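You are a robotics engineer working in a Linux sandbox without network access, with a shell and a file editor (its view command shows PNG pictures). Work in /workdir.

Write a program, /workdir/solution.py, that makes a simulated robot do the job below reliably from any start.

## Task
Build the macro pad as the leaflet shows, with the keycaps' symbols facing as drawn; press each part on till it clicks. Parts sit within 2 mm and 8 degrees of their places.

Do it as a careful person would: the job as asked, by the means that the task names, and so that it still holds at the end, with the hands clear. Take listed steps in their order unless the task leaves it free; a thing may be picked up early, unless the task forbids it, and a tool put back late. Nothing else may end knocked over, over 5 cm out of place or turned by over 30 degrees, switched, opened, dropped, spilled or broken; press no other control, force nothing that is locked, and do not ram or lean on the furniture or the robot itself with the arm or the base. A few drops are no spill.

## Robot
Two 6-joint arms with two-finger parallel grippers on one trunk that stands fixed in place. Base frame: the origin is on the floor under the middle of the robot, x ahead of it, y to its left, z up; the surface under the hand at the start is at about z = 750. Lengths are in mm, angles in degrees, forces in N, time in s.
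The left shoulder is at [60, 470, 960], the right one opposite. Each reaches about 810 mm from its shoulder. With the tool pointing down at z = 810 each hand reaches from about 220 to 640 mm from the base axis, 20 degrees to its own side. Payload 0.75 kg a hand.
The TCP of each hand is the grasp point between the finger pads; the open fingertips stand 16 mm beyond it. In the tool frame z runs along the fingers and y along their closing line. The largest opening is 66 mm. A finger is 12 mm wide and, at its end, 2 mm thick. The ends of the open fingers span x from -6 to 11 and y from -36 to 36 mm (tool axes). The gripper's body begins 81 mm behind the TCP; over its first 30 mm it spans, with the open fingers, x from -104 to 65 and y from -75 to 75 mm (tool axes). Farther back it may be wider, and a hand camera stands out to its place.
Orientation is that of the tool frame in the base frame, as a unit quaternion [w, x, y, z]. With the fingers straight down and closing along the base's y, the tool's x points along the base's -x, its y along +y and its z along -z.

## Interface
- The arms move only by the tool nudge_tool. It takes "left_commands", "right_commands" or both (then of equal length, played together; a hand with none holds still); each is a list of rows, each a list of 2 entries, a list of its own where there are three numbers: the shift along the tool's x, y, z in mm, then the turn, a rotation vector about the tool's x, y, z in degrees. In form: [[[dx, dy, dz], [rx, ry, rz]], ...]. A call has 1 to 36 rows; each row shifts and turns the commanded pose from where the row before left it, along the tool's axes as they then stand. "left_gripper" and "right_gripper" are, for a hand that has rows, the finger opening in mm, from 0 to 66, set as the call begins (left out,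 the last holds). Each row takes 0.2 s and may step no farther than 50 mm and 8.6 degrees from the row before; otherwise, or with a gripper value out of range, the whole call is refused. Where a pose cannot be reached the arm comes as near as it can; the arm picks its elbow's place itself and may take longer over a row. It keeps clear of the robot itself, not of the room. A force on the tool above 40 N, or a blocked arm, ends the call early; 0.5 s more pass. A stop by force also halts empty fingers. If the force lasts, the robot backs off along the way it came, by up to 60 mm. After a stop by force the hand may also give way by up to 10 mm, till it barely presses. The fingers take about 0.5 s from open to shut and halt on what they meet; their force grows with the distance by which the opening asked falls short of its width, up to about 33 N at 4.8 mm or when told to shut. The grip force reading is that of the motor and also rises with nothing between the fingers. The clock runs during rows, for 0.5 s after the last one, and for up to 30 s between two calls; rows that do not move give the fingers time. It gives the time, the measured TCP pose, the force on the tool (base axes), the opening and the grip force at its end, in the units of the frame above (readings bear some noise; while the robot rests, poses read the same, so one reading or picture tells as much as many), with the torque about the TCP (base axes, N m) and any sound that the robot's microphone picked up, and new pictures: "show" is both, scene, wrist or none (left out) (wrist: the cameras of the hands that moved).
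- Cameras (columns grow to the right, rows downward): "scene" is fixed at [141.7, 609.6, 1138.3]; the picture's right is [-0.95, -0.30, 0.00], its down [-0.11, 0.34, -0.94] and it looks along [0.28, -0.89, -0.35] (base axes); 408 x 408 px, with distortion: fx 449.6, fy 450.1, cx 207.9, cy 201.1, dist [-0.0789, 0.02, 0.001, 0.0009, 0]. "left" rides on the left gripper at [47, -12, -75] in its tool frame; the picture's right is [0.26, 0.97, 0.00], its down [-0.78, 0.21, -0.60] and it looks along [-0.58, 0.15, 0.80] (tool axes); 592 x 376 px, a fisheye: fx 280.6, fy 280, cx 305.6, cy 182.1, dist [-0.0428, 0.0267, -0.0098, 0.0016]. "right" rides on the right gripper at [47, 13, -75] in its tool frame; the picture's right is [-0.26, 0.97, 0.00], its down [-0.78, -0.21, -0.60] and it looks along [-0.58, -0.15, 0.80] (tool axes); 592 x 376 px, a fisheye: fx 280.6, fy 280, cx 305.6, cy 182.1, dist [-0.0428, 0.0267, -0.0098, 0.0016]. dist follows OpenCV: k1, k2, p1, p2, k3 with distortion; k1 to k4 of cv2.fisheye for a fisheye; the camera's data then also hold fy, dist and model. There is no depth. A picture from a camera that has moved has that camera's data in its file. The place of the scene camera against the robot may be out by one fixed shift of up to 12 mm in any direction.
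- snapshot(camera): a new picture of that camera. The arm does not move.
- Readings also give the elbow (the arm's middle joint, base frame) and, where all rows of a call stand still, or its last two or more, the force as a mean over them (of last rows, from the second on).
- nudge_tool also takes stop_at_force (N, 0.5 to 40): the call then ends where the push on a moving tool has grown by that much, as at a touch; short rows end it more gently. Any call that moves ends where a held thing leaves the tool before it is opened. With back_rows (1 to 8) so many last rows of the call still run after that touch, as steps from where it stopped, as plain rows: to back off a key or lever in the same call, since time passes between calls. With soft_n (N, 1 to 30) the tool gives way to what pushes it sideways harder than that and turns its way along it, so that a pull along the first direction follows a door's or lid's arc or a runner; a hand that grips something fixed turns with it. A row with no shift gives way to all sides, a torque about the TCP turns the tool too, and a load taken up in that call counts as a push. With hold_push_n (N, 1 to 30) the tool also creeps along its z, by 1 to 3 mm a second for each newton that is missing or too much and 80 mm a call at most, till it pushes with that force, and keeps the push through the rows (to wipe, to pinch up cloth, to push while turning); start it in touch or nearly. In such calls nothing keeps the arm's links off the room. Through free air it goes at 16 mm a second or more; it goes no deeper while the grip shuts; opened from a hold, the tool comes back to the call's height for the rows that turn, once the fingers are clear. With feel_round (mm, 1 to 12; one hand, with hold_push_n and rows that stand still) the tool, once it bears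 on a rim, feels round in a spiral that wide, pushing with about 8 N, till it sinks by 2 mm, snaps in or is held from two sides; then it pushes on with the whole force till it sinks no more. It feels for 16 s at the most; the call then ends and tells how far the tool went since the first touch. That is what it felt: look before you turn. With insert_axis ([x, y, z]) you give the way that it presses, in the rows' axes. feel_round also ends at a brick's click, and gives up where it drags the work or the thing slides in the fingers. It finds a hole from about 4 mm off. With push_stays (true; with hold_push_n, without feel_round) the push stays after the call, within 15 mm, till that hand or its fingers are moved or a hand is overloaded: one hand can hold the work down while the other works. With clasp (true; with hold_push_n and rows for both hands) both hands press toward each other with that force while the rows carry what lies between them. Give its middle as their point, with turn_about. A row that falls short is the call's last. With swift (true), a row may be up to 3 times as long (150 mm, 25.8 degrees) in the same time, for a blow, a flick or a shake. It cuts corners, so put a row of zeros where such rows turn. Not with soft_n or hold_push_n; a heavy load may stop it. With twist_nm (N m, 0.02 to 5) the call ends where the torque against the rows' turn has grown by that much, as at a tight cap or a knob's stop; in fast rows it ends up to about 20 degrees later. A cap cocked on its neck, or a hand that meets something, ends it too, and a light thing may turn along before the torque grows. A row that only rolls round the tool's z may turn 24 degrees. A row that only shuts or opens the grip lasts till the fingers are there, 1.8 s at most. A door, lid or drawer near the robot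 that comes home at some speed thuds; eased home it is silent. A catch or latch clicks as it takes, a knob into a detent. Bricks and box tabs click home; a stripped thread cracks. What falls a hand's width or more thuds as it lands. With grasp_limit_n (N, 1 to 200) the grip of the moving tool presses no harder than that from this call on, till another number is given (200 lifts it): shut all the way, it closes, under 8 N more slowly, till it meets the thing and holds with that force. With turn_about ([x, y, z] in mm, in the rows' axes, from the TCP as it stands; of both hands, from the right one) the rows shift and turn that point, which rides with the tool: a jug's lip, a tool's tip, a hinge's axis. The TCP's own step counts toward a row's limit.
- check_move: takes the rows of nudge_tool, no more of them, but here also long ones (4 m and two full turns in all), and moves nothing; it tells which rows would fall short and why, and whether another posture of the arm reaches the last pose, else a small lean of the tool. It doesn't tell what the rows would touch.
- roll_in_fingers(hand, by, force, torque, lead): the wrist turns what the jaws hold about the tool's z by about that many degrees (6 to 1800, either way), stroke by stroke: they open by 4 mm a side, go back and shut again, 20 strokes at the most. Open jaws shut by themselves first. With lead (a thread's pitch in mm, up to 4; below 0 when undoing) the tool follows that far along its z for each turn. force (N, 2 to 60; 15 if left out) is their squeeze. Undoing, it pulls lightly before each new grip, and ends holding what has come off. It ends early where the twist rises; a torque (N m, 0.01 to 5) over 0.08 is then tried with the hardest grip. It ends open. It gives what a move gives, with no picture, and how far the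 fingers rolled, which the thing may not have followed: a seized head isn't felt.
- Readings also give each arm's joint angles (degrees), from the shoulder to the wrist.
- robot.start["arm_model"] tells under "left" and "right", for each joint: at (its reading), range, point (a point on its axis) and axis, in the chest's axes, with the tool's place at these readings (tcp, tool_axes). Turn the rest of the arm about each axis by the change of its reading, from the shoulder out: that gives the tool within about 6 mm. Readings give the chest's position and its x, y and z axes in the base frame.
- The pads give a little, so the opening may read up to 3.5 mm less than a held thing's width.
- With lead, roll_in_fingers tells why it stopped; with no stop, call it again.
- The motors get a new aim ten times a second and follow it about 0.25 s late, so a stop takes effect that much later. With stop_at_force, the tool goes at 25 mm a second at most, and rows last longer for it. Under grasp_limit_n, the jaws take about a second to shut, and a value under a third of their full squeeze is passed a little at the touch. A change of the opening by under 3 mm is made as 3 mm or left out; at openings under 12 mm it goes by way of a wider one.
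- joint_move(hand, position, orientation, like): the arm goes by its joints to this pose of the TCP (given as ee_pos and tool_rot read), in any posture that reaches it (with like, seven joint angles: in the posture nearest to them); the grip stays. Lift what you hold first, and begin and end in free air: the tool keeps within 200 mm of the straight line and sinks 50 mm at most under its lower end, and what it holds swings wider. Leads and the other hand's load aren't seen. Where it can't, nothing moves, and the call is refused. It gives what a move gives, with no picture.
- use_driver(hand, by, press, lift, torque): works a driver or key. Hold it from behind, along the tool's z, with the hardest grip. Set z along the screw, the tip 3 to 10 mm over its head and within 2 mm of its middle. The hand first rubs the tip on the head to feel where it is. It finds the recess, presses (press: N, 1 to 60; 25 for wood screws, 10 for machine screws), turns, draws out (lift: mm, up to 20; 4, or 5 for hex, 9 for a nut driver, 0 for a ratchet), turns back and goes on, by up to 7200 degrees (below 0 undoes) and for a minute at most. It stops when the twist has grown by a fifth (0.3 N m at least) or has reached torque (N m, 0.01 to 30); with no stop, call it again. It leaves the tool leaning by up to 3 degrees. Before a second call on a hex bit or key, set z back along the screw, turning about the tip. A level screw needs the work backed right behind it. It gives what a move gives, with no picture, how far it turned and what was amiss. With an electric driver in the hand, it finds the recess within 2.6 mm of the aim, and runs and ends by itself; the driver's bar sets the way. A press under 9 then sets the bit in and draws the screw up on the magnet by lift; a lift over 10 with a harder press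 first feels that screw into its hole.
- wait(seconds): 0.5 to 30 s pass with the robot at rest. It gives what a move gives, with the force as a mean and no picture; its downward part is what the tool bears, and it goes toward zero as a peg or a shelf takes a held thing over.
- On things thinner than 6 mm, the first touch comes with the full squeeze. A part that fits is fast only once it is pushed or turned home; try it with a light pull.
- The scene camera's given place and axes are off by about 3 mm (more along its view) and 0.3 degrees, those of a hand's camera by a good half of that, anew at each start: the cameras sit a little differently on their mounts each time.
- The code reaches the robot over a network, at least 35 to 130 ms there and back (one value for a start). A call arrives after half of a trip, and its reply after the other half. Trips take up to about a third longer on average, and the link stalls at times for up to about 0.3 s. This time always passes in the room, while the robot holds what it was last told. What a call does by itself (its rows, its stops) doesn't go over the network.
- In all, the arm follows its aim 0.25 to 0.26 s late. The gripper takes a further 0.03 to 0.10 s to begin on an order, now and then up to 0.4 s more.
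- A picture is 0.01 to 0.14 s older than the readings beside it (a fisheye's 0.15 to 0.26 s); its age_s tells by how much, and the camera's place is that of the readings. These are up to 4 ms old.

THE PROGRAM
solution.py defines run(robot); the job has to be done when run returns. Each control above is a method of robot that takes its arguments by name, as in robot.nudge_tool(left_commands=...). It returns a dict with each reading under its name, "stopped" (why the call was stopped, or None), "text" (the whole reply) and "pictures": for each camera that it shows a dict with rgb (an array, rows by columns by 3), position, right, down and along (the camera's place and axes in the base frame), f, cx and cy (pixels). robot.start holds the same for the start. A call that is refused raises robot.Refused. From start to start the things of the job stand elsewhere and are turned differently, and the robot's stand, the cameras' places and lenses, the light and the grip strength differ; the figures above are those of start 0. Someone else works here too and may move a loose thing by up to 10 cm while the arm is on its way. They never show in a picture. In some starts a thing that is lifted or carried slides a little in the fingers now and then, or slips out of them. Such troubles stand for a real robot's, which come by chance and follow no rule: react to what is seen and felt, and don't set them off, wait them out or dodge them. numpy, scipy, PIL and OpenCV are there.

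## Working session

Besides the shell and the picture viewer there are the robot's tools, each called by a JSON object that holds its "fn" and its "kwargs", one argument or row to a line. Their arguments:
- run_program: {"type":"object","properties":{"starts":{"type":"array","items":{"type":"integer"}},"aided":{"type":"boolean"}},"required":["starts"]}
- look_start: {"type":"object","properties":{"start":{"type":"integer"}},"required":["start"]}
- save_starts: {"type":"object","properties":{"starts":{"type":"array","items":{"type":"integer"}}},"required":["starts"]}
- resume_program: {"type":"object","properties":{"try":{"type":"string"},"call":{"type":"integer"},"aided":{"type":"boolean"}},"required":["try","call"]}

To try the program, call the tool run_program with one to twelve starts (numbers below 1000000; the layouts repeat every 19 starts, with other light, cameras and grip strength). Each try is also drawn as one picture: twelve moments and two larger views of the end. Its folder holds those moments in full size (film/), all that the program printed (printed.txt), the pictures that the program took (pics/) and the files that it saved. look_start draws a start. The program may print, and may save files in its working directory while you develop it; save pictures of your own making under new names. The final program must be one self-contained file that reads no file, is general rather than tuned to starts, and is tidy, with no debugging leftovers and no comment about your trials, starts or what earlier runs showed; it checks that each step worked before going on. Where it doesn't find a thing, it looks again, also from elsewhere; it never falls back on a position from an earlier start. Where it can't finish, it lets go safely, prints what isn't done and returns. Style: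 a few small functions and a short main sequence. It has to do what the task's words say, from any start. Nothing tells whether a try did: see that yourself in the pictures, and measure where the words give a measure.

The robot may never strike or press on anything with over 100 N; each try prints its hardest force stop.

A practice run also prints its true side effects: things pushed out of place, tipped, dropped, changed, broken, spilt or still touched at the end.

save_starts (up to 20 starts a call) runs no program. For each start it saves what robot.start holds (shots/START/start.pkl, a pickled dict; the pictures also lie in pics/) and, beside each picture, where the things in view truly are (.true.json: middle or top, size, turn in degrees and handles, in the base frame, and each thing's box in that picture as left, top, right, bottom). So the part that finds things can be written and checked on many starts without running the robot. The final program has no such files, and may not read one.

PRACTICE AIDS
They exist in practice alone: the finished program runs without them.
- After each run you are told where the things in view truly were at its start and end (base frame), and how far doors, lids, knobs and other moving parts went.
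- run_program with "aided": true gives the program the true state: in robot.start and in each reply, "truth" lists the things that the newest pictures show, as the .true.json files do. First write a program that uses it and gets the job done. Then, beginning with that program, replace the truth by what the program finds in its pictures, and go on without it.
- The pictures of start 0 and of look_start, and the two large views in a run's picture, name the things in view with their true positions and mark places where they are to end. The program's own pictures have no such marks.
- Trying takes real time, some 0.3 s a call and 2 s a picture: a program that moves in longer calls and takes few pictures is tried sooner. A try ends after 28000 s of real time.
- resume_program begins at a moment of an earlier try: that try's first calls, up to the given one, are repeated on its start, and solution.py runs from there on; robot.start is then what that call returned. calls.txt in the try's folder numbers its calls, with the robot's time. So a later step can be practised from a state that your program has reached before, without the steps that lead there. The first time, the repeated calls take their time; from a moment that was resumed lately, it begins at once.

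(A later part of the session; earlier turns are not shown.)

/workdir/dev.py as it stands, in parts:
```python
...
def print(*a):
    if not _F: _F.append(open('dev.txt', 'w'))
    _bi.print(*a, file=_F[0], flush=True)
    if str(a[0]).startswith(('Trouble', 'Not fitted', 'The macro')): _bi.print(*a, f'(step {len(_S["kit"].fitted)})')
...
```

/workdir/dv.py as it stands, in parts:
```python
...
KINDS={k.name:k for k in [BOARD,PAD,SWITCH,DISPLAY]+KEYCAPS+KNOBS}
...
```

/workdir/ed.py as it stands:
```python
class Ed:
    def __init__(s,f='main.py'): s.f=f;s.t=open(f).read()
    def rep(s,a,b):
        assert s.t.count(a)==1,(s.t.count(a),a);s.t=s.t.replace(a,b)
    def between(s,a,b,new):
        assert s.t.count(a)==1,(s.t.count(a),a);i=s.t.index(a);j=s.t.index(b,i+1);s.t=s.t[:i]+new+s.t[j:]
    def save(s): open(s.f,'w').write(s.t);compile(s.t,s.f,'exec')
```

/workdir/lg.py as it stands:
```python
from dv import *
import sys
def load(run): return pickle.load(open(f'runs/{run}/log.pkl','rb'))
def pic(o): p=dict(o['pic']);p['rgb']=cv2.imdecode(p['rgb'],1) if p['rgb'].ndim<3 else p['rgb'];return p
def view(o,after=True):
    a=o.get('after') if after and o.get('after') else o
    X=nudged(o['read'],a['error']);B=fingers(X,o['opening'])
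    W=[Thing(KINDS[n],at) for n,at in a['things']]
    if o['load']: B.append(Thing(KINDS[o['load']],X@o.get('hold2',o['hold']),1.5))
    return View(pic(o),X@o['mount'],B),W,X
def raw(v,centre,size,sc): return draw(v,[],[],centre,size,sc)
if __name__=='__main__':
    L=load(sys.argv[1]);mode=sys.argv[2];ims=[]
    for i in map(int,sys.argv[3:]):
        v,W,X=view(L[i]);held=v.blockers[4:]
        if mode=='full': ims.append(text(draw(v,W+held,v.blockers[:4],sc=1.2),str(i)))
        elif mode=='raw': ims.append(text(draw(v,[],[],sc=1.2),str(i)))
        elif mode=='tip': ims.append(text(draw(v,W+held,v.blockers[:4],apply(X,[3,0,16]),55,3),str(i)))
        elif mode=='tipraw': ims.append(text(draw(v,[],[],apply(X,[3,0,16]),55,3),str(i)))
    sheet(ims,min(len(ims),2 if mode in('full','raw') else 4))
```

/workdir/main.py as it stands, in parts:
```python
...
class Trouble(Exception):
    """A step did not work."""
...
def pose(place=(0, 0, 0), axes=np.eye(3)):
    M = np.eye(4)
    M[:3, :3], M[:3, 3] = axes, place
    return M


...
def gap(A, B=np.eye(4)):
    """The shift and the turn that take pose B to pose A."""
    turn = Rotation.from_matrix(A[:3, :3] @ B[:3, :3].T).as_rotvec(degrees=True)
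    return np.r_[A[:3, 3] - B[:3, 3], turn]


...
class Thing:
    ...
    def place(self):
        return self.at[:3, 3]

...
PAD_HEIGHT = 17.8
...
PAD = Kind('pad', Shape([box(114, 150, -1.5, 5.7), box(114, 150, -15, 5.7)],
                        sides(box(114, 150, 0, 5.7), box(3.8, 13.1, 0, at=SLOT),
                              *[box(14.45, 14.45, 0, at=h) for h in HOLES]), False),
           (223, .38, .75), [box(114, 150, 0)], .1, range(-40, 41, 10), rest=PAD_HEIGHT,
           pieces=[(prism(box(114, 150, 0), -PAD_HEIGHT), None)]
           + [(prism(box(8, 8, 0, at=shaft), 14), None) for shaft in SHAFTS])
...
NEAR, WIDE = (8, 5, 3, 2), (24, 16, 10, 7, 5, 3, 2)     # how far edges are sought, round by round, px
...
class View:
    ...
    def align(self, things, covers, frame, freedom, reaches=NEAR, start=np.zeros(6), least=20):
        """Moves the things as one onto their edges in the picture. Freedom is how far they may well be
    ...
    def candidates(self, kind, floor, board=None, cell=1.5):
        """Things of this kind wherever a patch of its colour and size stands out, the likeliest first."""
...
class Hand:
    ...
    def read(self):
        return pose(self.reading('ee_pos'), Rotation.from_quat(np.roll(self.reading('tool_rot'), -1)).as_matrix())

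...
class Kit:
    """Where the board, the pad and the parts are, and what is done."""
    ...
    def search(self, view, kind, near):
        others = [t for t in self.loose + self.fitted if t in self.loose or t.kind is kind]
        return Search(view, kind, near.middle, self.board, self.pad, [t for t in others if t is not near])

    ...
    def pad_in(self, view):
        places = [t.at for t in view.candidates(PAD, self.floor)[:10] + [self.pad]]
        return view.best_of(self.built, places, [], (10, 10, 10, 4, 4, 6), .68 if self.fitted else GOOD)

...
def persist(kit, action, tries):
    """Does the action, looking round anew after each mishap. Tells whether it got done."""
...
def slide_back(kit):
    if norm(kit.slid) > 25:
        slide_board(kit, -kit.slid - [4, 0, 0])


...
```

View /workdir/v/a.png

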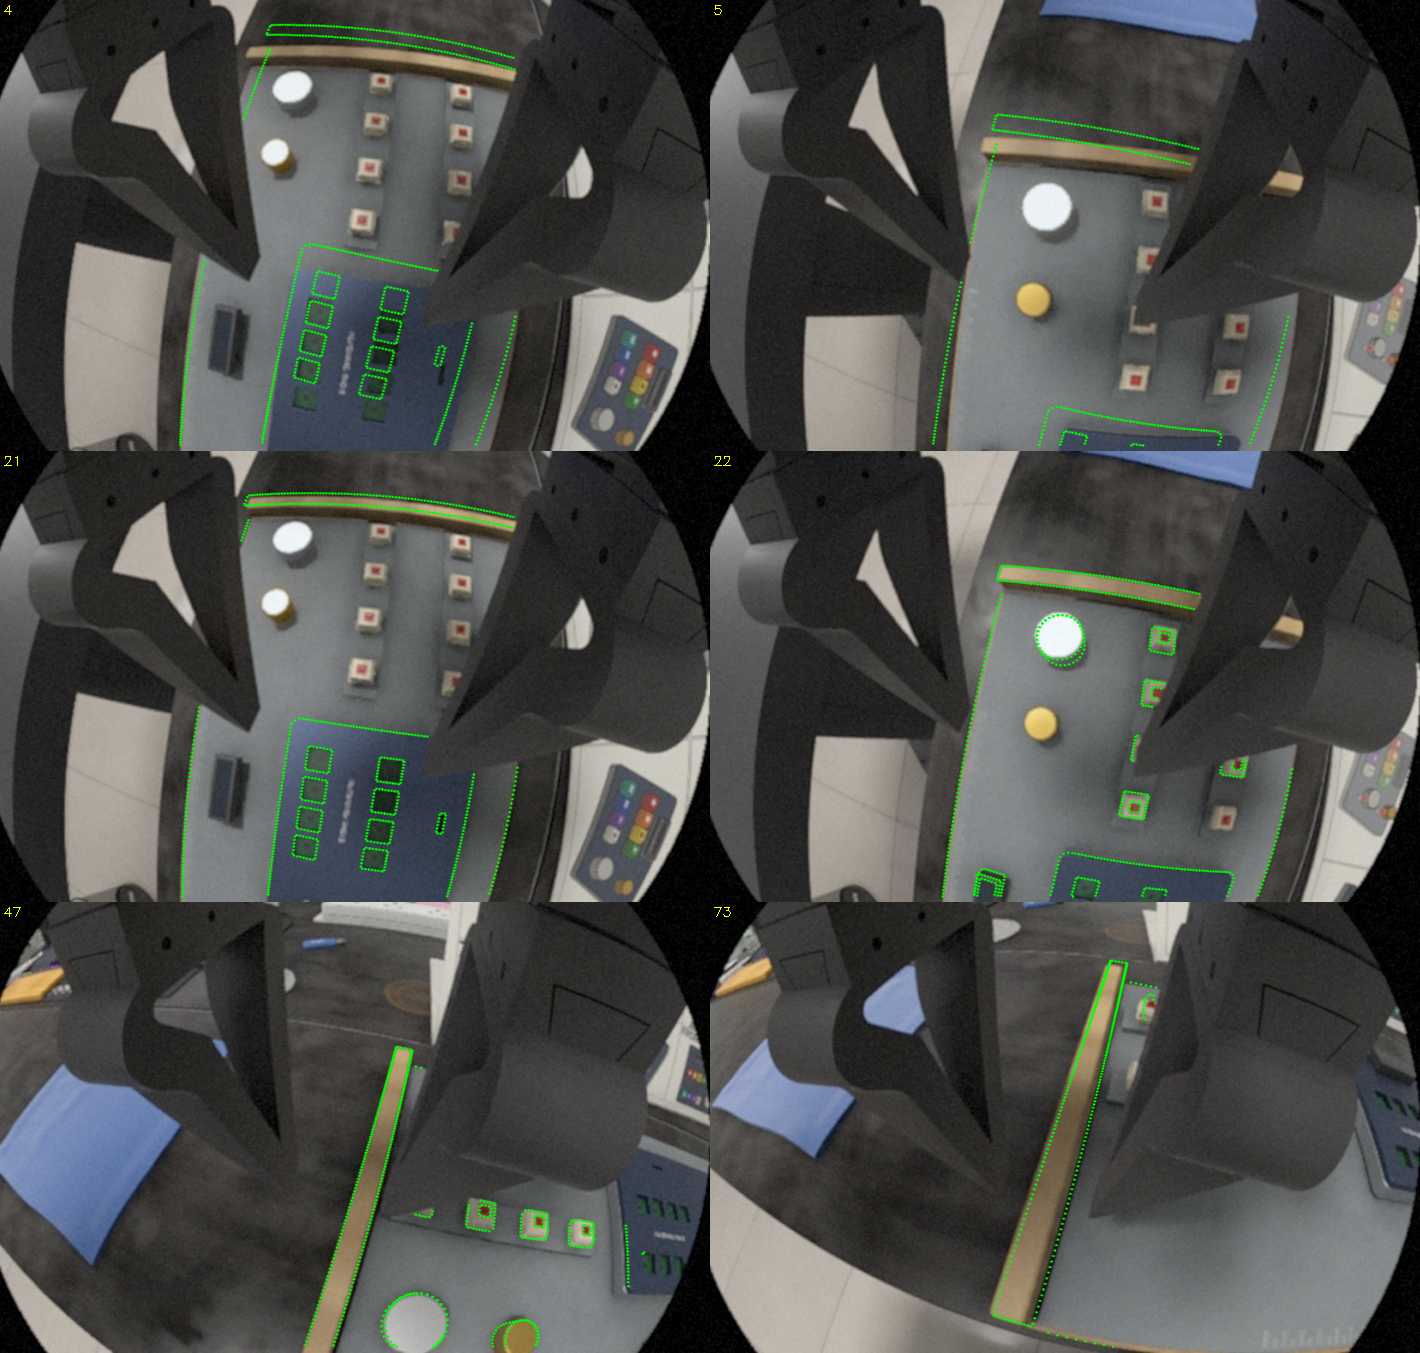

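```bash
cd /workdir; cat dv.py | head -40; cat > t100.py <<'EOF'
from lg import *
L=load('047_start136')
for i in [4,5,6,12,13,14,15,16,21,38]:
    o=L[i]; v,W,X=view(o,False)
    W=[Thing(KINDS[n],at) for n,at in o['things']]
    pad=W[0]; floor=pad.place[2]-PAD_HEIGHT
    c=[t.at for t in v.candidates(PAD,floor)[:10]]+[pad.at]
    out=[]
    for at in c:
        m,move=v.align([Thing(PAD,at)],v.blockers,at,(10,10,10,4,4,6),WIDE,least=130)
        out.append((round(m,2),gap(at,pad.at)[[0,1,5]].round().tolist(),gap(move@at,pad.at).round().tolist()))
    print(i,o['h'],X[:3,3].round(),o['error'].round(1))
    for x in sorted(out,reverse=True)[:4]: print('    ',x)
EOF
python t100.py
```

```text
from main import *
import pickle,time,glob
np.set_printoptions(suppress=True, precision=2, linewidth=200)
cv2.setNumThreads(1)
KINDS={k.name:k for k in [BOARD,PAD,SWITCH,DISPLAY]+KEYCAPS+KNOBS}
def fingers(X,op): return [Thing(k,X@pose([0,w*op/2,0]),.5) for w,k in FINGERS]
def world(d):
    W=[Thing(BOARD,pose([375,-90,758])),Thing(PAD,pose([395,-90,775.8]))]+[Thing(SWITCH,pose([435-60*(i//4),125.3-35*(i%4),759])) for i in range(8)]
    for k,v in dict(orange=[447,-203],white=[387,-203],blue=[327,-203],teal=[447,-252],purple=[387,-252],yellow=[327,-252],red=[387,-301],green=[447,-301]).items(): W.append(Thing(KINDS[k+' keycap'],pose(v+[758])))
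    W+=[Thing(KNOBS[0],pose([310.2,59.7,758])),Thing(KNOBS[1],pose([310.2,114.8,758])),Thing(DISPLAY,pose([297,-70,758]))]
    carry(W,pose(d));return W
def draw(v,things,covers,centre=None,size=40,sc=2):
    im=(255*((v.rgb[:,:,::-1]-1)/255.)**.7).astype(np.uint8);o=np.zeros(2)
    if centre is not None:
        c=v.project(np.array(centre)).round().astype(int);o=c-size;im=cv2.copyMakeBorder(im,300,300,300,300,0)[o[1]+300:o[1]+300+2*size,o[0]+300:o[0]+300+2*size]
    im=cv2.resize(im,None,fx=sc,fy=sc,interpolation=cv2.INTER_CUBIC)
    for u in v.project(v.samples(list(things),list(covers))[0]):
        cv2.circle(im,tuple(np.round(((u-o+.5)*sc-.5)*16).astype(int).tolist()),10,(0,255,0),-1,cv2.LINE_AA,4)
    return im[::-1,::-1].copy()
def sheet(ims,n,name='v/m.png'):
    ims=list(ims)
    while len(ims)%n: ims.append(ims[0]*0)
    cv2.imwrite(name,np.vstack([np.hstack(ims[i:i+n]) for i in range(0,len(ims),n)]))
def text(im,s): cv2.putText(im,s,(3,14),0,.45,(0,255,255),1);return im
4 left [428. -70. 891.] [0. 0. 0. 0. 0. 0.]
     (np.float64(0.63), [1.0, 7.0, 20.0], [3.0, 6.0, 9.0, -3.0, 0.0, 4.0])
     (np.float64(0.62), [4.0, -2.0, -0.0], [3.0, 6.0, 9.0, -3.0, 0.0, 4.0])
     (np.float64(0.62), [1.0, 9.0, 10.0], [3.0, 6.0, 9.0, -3.0, 0.0, 4.0])
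     (np.float64(0.62), [0.0, 0.0, 0.0], [3.0, 6.0, 9.0, -3.0, 0.0, 4.0])
5 left [382.  21. 880.] [0. 0. 0. 0. 0. 0.]
     (0, [0.0, 0.0, 0.0], [0.0, 0.0, 0.0, 0.0, 0.0, 0.0])
6 left [469.  21. 892.] [0. 0. 0. 0. 0. 0.]
     (np.float64(0.31), [5.0, 18.0, -10.0], [12.0, 21.0, 10.0, 3.0, -1.0, 1.0])
     (np.float64(0.22), [-16.0, 30.0, -40.0], [-12.0, 23.0, -5.0, -6.0, -1.0, -39.0])
     (np.float64(0.2), [0.0, 0.0, 0.0], [-5.0, -3.0, 6.0, 6.0, -5.0, -3.0])
     (np.float64(0.2), [-2.0, 9.0, -20.0], [-1.0, 6.0, 4.0, -1.0, 3.0, -20.0])
12 left [466.  81. 892.] [0. 0. 0. 0. 0. 0.]
     (np.float64(0.25), [-59.0, 371.0, 0.0], [-58.0, 370.0, 14.0, 2.0, 3.0, -2.0])
     (np.float64(0.22), [-59.0, 382.0, 0.0], [-58.0, 393.0, 1.0, -0.0, -2.0, -0.0])
     (np.float64(0.22), [-59.0, 368.0, 0.0], [-57.0, 357.0, 13.0, 4.0, 6.0, -4.0])
     (np.float64(0.22), [-59.0, 361.0, 0.0], [-57.0, 356.0, 13.0, 3.0, 6.0, -3.0])
13 left [383.  83. 883.] [0. 0. 0. 0. 0. 0.]
     (0, [0.0, 0.0, 0.0], [0.0, 0.0, 0.0, 0.0, 0.0, 0.0])
14 left [342. -99. 892.] [0. 0. 0. 0. 0. 0.]
     (np.float64(0.77), [1.0, -2.0, 10.0], [0.0, -6.0, 6.0, -3.0, 1.0, 5.0])
     (np.float64(0.76), [0.0, 0.0, 0.0], [0.0, -6.0, 6.0, -3.0, 1.0, 5.0])
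     (np.float64(0.62), [5.0, -27.0, 0.0], [2.0, -25.0, 7.0, -3.0, 1.0, 5.0])
     (np.float64(0.55), [13.0, -33.0, 20.0], [3.0, -39.0, 8.0, -3.0, 1.0, 5.0])
15 left [469. -32. 891.] [0. 0. 0. 0. 0. 0.]
     (np.float64(0.63), [5.0, 5.0, 0.0], [7.0, 4.0, 12.0, -3.0, 0.0, 5.0])
     (np.float64(0.63), [3.0, -1.0, -10.0], [7.0, 4.0, 12.0, -3.0, 0.0, 4.0])
     (np.float64(0.63), [0.0, 0.0, 0.0], [7.0, 4.0, 12.0, -3.0, 0.0, 4.0])
     (np.float64(0.35), [5.0, 8.0, -10.0], [6.0, 14.0, 18.0, 11.0, -5.0, -3.0])
16 left [424. -18. 876.] [0. 0. 0. 0. 0. 0.]
     (np.float64(0.37), [0.0, 0.0, 0.0], [7.0, -2.0, -1.0, 15.0, -3.0, -0.0])
     (np.float64(0.34), [6.0, 24.0, -10.0], [8.0, 28.0, 8.0, 2.0, 1.0, 4.0])
     (np.float64(0.27), [4.0, 15.0, -10.0], [7.0, 20.0, 6.0, 10.0, -4.0, -0.0])
     (np.float64(0.23), [7.0, 33.0, -10.0], [6.0, 28.0, -0.0, 7.0, -8.0, -9.0])
21 left [428. -72. 892.] [0. 0. 0. 0. 0. 0.]
     (np.float64(0.9), [3.0, -4.0, 10.0], [4.0, -13.0, 10.0, -3.0, 0.0, 4.0])
     (np.float64(0.64), [-0.0, 10.0, 20.0], [2.0, 5.0, 9.0, -3.0, -0.0, 4.0])
     (np.float64(0.63), [4.0, -4.0, -0.0], [2.0, 5.0, 9.0, -3.0, -0.0, 4.0])
     (np.float64(0.63), [1.0, 5.0, 10.0], [2.0, 5.0, 9.0, -3.0, -0.0, 4.0])
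38 left [427. -70. 892.] [ 0.1  3.  -3.2  3.6 -0.4 -5.3]
     (np.float64(0.92), [-0.0, -2.0, -0.0], [-1.0, -4.0, 2.0, 1.0, 0.0, -1.0])
     (np.float64(0.92), [-0.0, -4.0, -10.0], [-1.0, -4.0, 2.0, 1.0, 0.0, -1.0])
     (np.float64(0.91), [0.0, 0.0, 0.0], [-1.0, -4.0, 2.0, 1.0, 0.0, -1.0])
     (np.float64(0.7), [-0.0, -26.0, -0.0], [-1.0, -23.0, 2.0, 1.0, 0.0, -1.0])
```

```bash
cd /workdir; cat > t101.py <<'EOF'
import re,glob,pickle,numpy as np
np.set_printoptions(suppress=True,precision=1,linewidth=200)
for d in sorted(glob.glob('runs/04[567]*')):
    txt=open(d+'/dev.txt').read()
    if 'SLIDE' not in txt: continue
    L=pickle.load(open(d+'/log.pkl','rb'))
    for blk in txt.split('SLIDE ')[1:]:
        blk=re.split(r'SLID |Trouble',blk)[0]
        ids=[int(x) for x in re.findall(r'look#(\d+)',blk)]
        both=re.search(r'BOTH (.*)',blk)
        B=eval(both.group(1)) if both else None
        s=d[5:]
        for k,i in enumerate(ids):
            o=L[i]
            s+=f" | {o['h'][0]} tracks {o['error'][2]:5.1f} after {o['after']['error'][2]:5.1f}"
            if B and len(B)>k: s+=f" z {B[k][0][2]-o['things'][0][1][2,3]+17.8-16.3:5.1f} F {B[k][1][2]:5.1f}"
        print(s)
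EOF
python t101.py
```

```text
045_start108 | r tracks  -2.1 after  -0.8 z   3.6 F   4.2 | l tracks   4.1 after   5.5 z  -1.7 F   4.4
045_start108 | r tracks  -0.8 after   0.4 z   2.4 F   4.5 | l tracks   5.5 after   1.1 z   1.7 F   2.7
045_start110 | r tracks  -3.5 after  -5.2 z   8.5 F   3.5 | l tracks   3.3 after   0.2 z   2.9 F   1.8
045_start110 | r tracks  -5.2 after  -2.9 z   5.8 F   3.8 | l tracks   0.2 after  -7.6 z  11.2 F   4.6
045_start111 | r tracks  -1.6 after  -5.5 z   8.7 F   5.2 | l tracks   1.2 after  -1.7 z   5.2 F   3.9
045_start115 | r tracks   1.1 after  -5.9 z   9.3 F   7.2 | l tracks  -1.0 after   2.2 z   2.0 F   6.6
045_start115 | r tracks  -5.9 after  -4.4 z   7.5 F   1.7 | l tracks   2.2 after  -4.4 z   7.8 F   8.8
045_start116 | r tracks  -0.6 after  -2.8 z   5.4 F   4.1 | l tracks   0.4 after  -0.8 z   4.8 F   4.2
045_start116 | r tracks   0.2 after  -3.9 z   6.8 F   5.4 | l tracks   0.0 after  -2.4 z   4.8 F   1.9
045_start117 | r tracks   3.4 after  -1.1 z   4.1 F   9.4 | l tracks  -2.0 after   4.3 z  -0.8 F   3.5
045_start117 | r tracks   3.3 after   0.9 z   2.3 F   3.3 | l tracks  -0.9 after  -1.9 z   4.3 F   2.2
045_start118 | r tracks   4.3 after  -1.5 z   4.4 F   5.6 | l tracks  -4.2 after   1.7 z   1.5 F   4.2
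045_start118 | r tracks   4.0 after  -3.6 z   7.4 F   7.4 | l tracks  -2.6 after  -5.5 z   8.1 F   3.1
046_start119 | r tracks   1.6 after  -1.9 z   4.4 F   6.6 | l tracks  -0.9 after   1.7 z   0.9 F   5.7
046_start124 | r tracks  -0.3 after  -1.2 z   3.8 F   2.4 | l tracks   2.0 after   1.5 z   0.9 F   1.6
046_start124 | r tracks  -1.2 after  -1.9 z   3.7 F   4.5 | l tracks   1.5 after  -4.3 z   7.4 F   6.4
046_start127 | r tracks  -2.4 after  -5.3 z   9.3 F   3.6 | l tracks   3.8 after   3.1 z  -0.0 F   3.8
046_start127 | r tracks  -3.5 after  -6.8 z   9.3 F   3.3 | l tracks   2.0 after   3.2 z  -0.3 F   5.1
046_start127 | r tracks  -6.8 after  -8.8 z  13.8 F  -0.9
046_start127 | r tracks  -1.8 after  -5.7 z  77.8 F   0.8
046_start127 | r tracks  -0.4 after  -5.3 z   8.0 F   3.1 | l tracks   3.0 after  -6.2 z   9.5 F   5.5
046_start129 | r tracks  -2.6 after  -3.5 z   7.1 F   4.0 | l tracks   4.1 after   2.8 z   0.6 F   4.2
046_start129 | r tracks  -2.9 after   0.9 z   1.7 F   3.7 | l tracks   3.0 after  -9.0 z  12.1 F   1.7
046_start130 | r tracks  -1.4 after  -4.8 z   7.1 F   1.8 | l tracks   1.9 after   0.1 z   2.9 F   0.1
047_start134 | r tracks   2.0 after  -2.4 z   8.6 F   4.8 | l tracks  -2.1 after   0.3 z   1.6 F   9.8
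047_start134 | r tracks  -2.4 after  -2.9 z   8.5 F   4.9 | l tracks   0.3 after  -6.8 z  11.3 F   3.7
047_start135 | r tracks   0.7 after  -2.8 z   8.5 F   4.6 | l tracks  -0.5 after   1.4 z   1.0 F   4.0
047_start135 | r tracks  -2.8 after  -4.3 z  10.8 F   4.6 | l tracks   1.4 after  -6.0 z  10.4 F   5.3
047_start136 | r tracks   2.0 after   0.6 z   2.0 F   7.9 | l tracks  -2.3 after   2.7 z  -0.6 F   3.1
047_start136 | r tracks   0.6 after   0.7 z   2.3 F   8.5 | l tracks   2.7 after  -5.2 z  10.9 F   4.0
047_start137 | r tracks   3.8 after  -6.9 z  11.9 F   2.6 | l tracks  -3.5 after   2.3 z   5.1 F   3.1
047_start137 | r tracks  -6.9 after  -6.8 z   7.2 F   1.3 | l tracks   2.3 after  -2.4 z   6.4 F   2.7
047_start143 | r tracks  -0.7 after  -1.0 z   6.6 F   4.3 | l tracks   1.7 after   2.0 z  -0.5 F  10.5
047_start143 | r tracks  -1.0 after  -0.4 z   5.6 F   1.5 | l tracks   2.0 after  -6.0 z  11.8 F   5.8
047_start146 | r tracks  -3.2 after  -4.7 z   7.6 F   5.3 | l tracks   2.8 after   3.8 z   0.4 F   0.8
047_start146 | r tracks  -4.7 after  -3.3 z   2.8 F   5.8 | l tracks   3.8 after  -3.6 z   7.8 F   5.8
047_start148 | r tracks  -2.7 after  -3.5 z  10.0 F   5.6 | l tracks   2.9 after   1.3 z   0.3 F   4.4
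047_start148 | r tracks  -3.5 after  -1.5 z   2.6 F   5.7 | l tracks   1.3 after  -7.8 z  13.0 F   2.2
047_start165 | r tracks  -3.4 after  -6.8 z  10.0 F   4.6 | l tracks   3.1 after   2.3 z  -0.6 F   3.9
047_start165 | r tracks  -6.8 after  -0.8 z   7.5 F   6.8 | l tracks   2.3 after  -5.5 z   9.5 F   1.7
```

```bash
cd /workdir; cat > fix12.py <<'EOF'
from ed import Ed
e=Ed()
e.rep("[kit.board], .6, 1, wide=True)","[kit.board], .6, .01, wide=True)")
e.rep("for height in (3, -5):","for height in (1, -6):")
e.rep("""        places = [t.at for t in view.candidates(PAD, self.floor)[:10] + [self.pad]]
""","""        \"\"\"The pad's pose, if the picture shows it. A fit may lock on one hole off, so it starts from there too.\"\"\"
        rough = view.candidates(PAD, self.floor)[:10] + [self.pad]
        places = [t.at @ pose([0, y, 0]) for t in rough for y in (0, PITCH, -PITCH)]
""")
e.rep("""PAD_HEIGHT = 17.8
HOLES = [(x, 23.5 + 19.05 * (k - 1.5))""","""PAD_HEIGHT, PITCH = 17.8, 19.05
HOLES = [(x, 23.5 + PITCH * (k - 1.5))""")
e.save()
EOF
python fix12.py; awk 'length>120' main.py
cat > t102.py <<'EOF'
from lg import *
import time
L=load('047_start136')
for i in [0,4,5,6,12,13,14,15,16,21,38]:
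    o=L[i]; v,W,X=view(o,False)
    W=[Thing(KINDS[n],at) for n,at in o['things']]
    k=Kit.__new__(Kit); k.pad=W[0]; k.fitted=[]
    t=time.time(); at=k.pad_in(v)
    print(i,o['h'],None if at is None else gap(at,k.pad.at).round(),round(time.time()-t,1))
EOF
python t102.py
```

```text
0 right [ 444. -139.    1.   -1.    0.   -3.] 0.8
4 left [  4. -13.  10.  -3.   1.   4.] 0.9
5 left None 0.1
6 left None 0.8
12 left None 0.6
13 left None 0.1
14 left None 0.7
15 left [  9. -15.  14.  -4.  -0.   5.] 0.9
16 left None 0.8
21 left [  4. -13.  10.  -2.   0.   4.] 0.9
38 left [-1. -4.  2.  1.  0. -1.] 0.9
```

```bash
cd /workdir; cat > fix13.py <<'EOF'
from ed import Ed
e=Ed()
e.rep("""def slide_back(kit):
    if norm""","""def slide_back(kit):
    if not kit.board:
        raise Trouble('the board was not found')
    if norm""")
e.rep("    if persist(kit, Kit.survey, 2):","    if persist(kit, Kit.survey, 3):")
e.rep("""        persist(kit, slide_back, 5)
""","""        if not persist(kit, slide_back, 5):
            print('The board is not back in its place.')
""")
e.save()
EOF
python fix13.py; awk 'length>120' main.py; cp main.py main_v11.py; cp main.py solution.py; tail -32 solution.py; grep -n "print(\|open(\|truth\|pickle" solution.py; python - <<'EOF'
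import ast,re
src=open('/workdir/solution.py').read()
t=ast.parse(src)
names=set()
for n in ast.walk(t):
    if isinstance(n,(ast.FunctionDef,ast.ClassDef)): names.add(n.name)
for n in t.body:
    if isinstance(n,ast.Assign):
        for x in ast.walk(n):
            if isinstance(x,ast.Name) and isinstance(x.ctx,ast.Store): names.add(x.id)
print('unused:',[n for n in names if len(re.findall(r'\b'+n+r'\b',src))<2])
EOF
```

```text
            action(kit)
            return True
        except (Trouble, kit.hands[0].robot.Refused) as trouble:
            print('Trouble:', trouble)
    return False


def slide_back(kit):
    if not kit.board:
        raise Trouble('the board was not found')
    if norm(kit.slid) > 25:
        slide_board(kit, -kit.slid - [4, 0, 0])


def clear_hands(kit):
    for hand in kit.hands:
        if hand.load:
            set_down(kit, hand)
        hand.park(kit.floor)


def run(robot):
    kit = Kit(robot)
    if persist(kit, Kit.survey, 3):
        while kit.steps and persist(kit, do_step, 9):
            pass
        persist(kit, clear_hands, 2)
        if not persist(kit, slide_back, 5):
            print('The board is not back in its place.')
    persist(kit, clear_hands, 2)
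    left = ', '.join(kind.name for kind, _ in kit.steps)
    print(f'Not fitted: {left}.' if left else 'The macro pad is built.')
1526:            print('Trouble:', trouble)
1551:            print('The board is not back in its place.')
1554:    print(f'Not fitted: {left}.' if left else 'The macro pad is built.')
unused: ['run']
```

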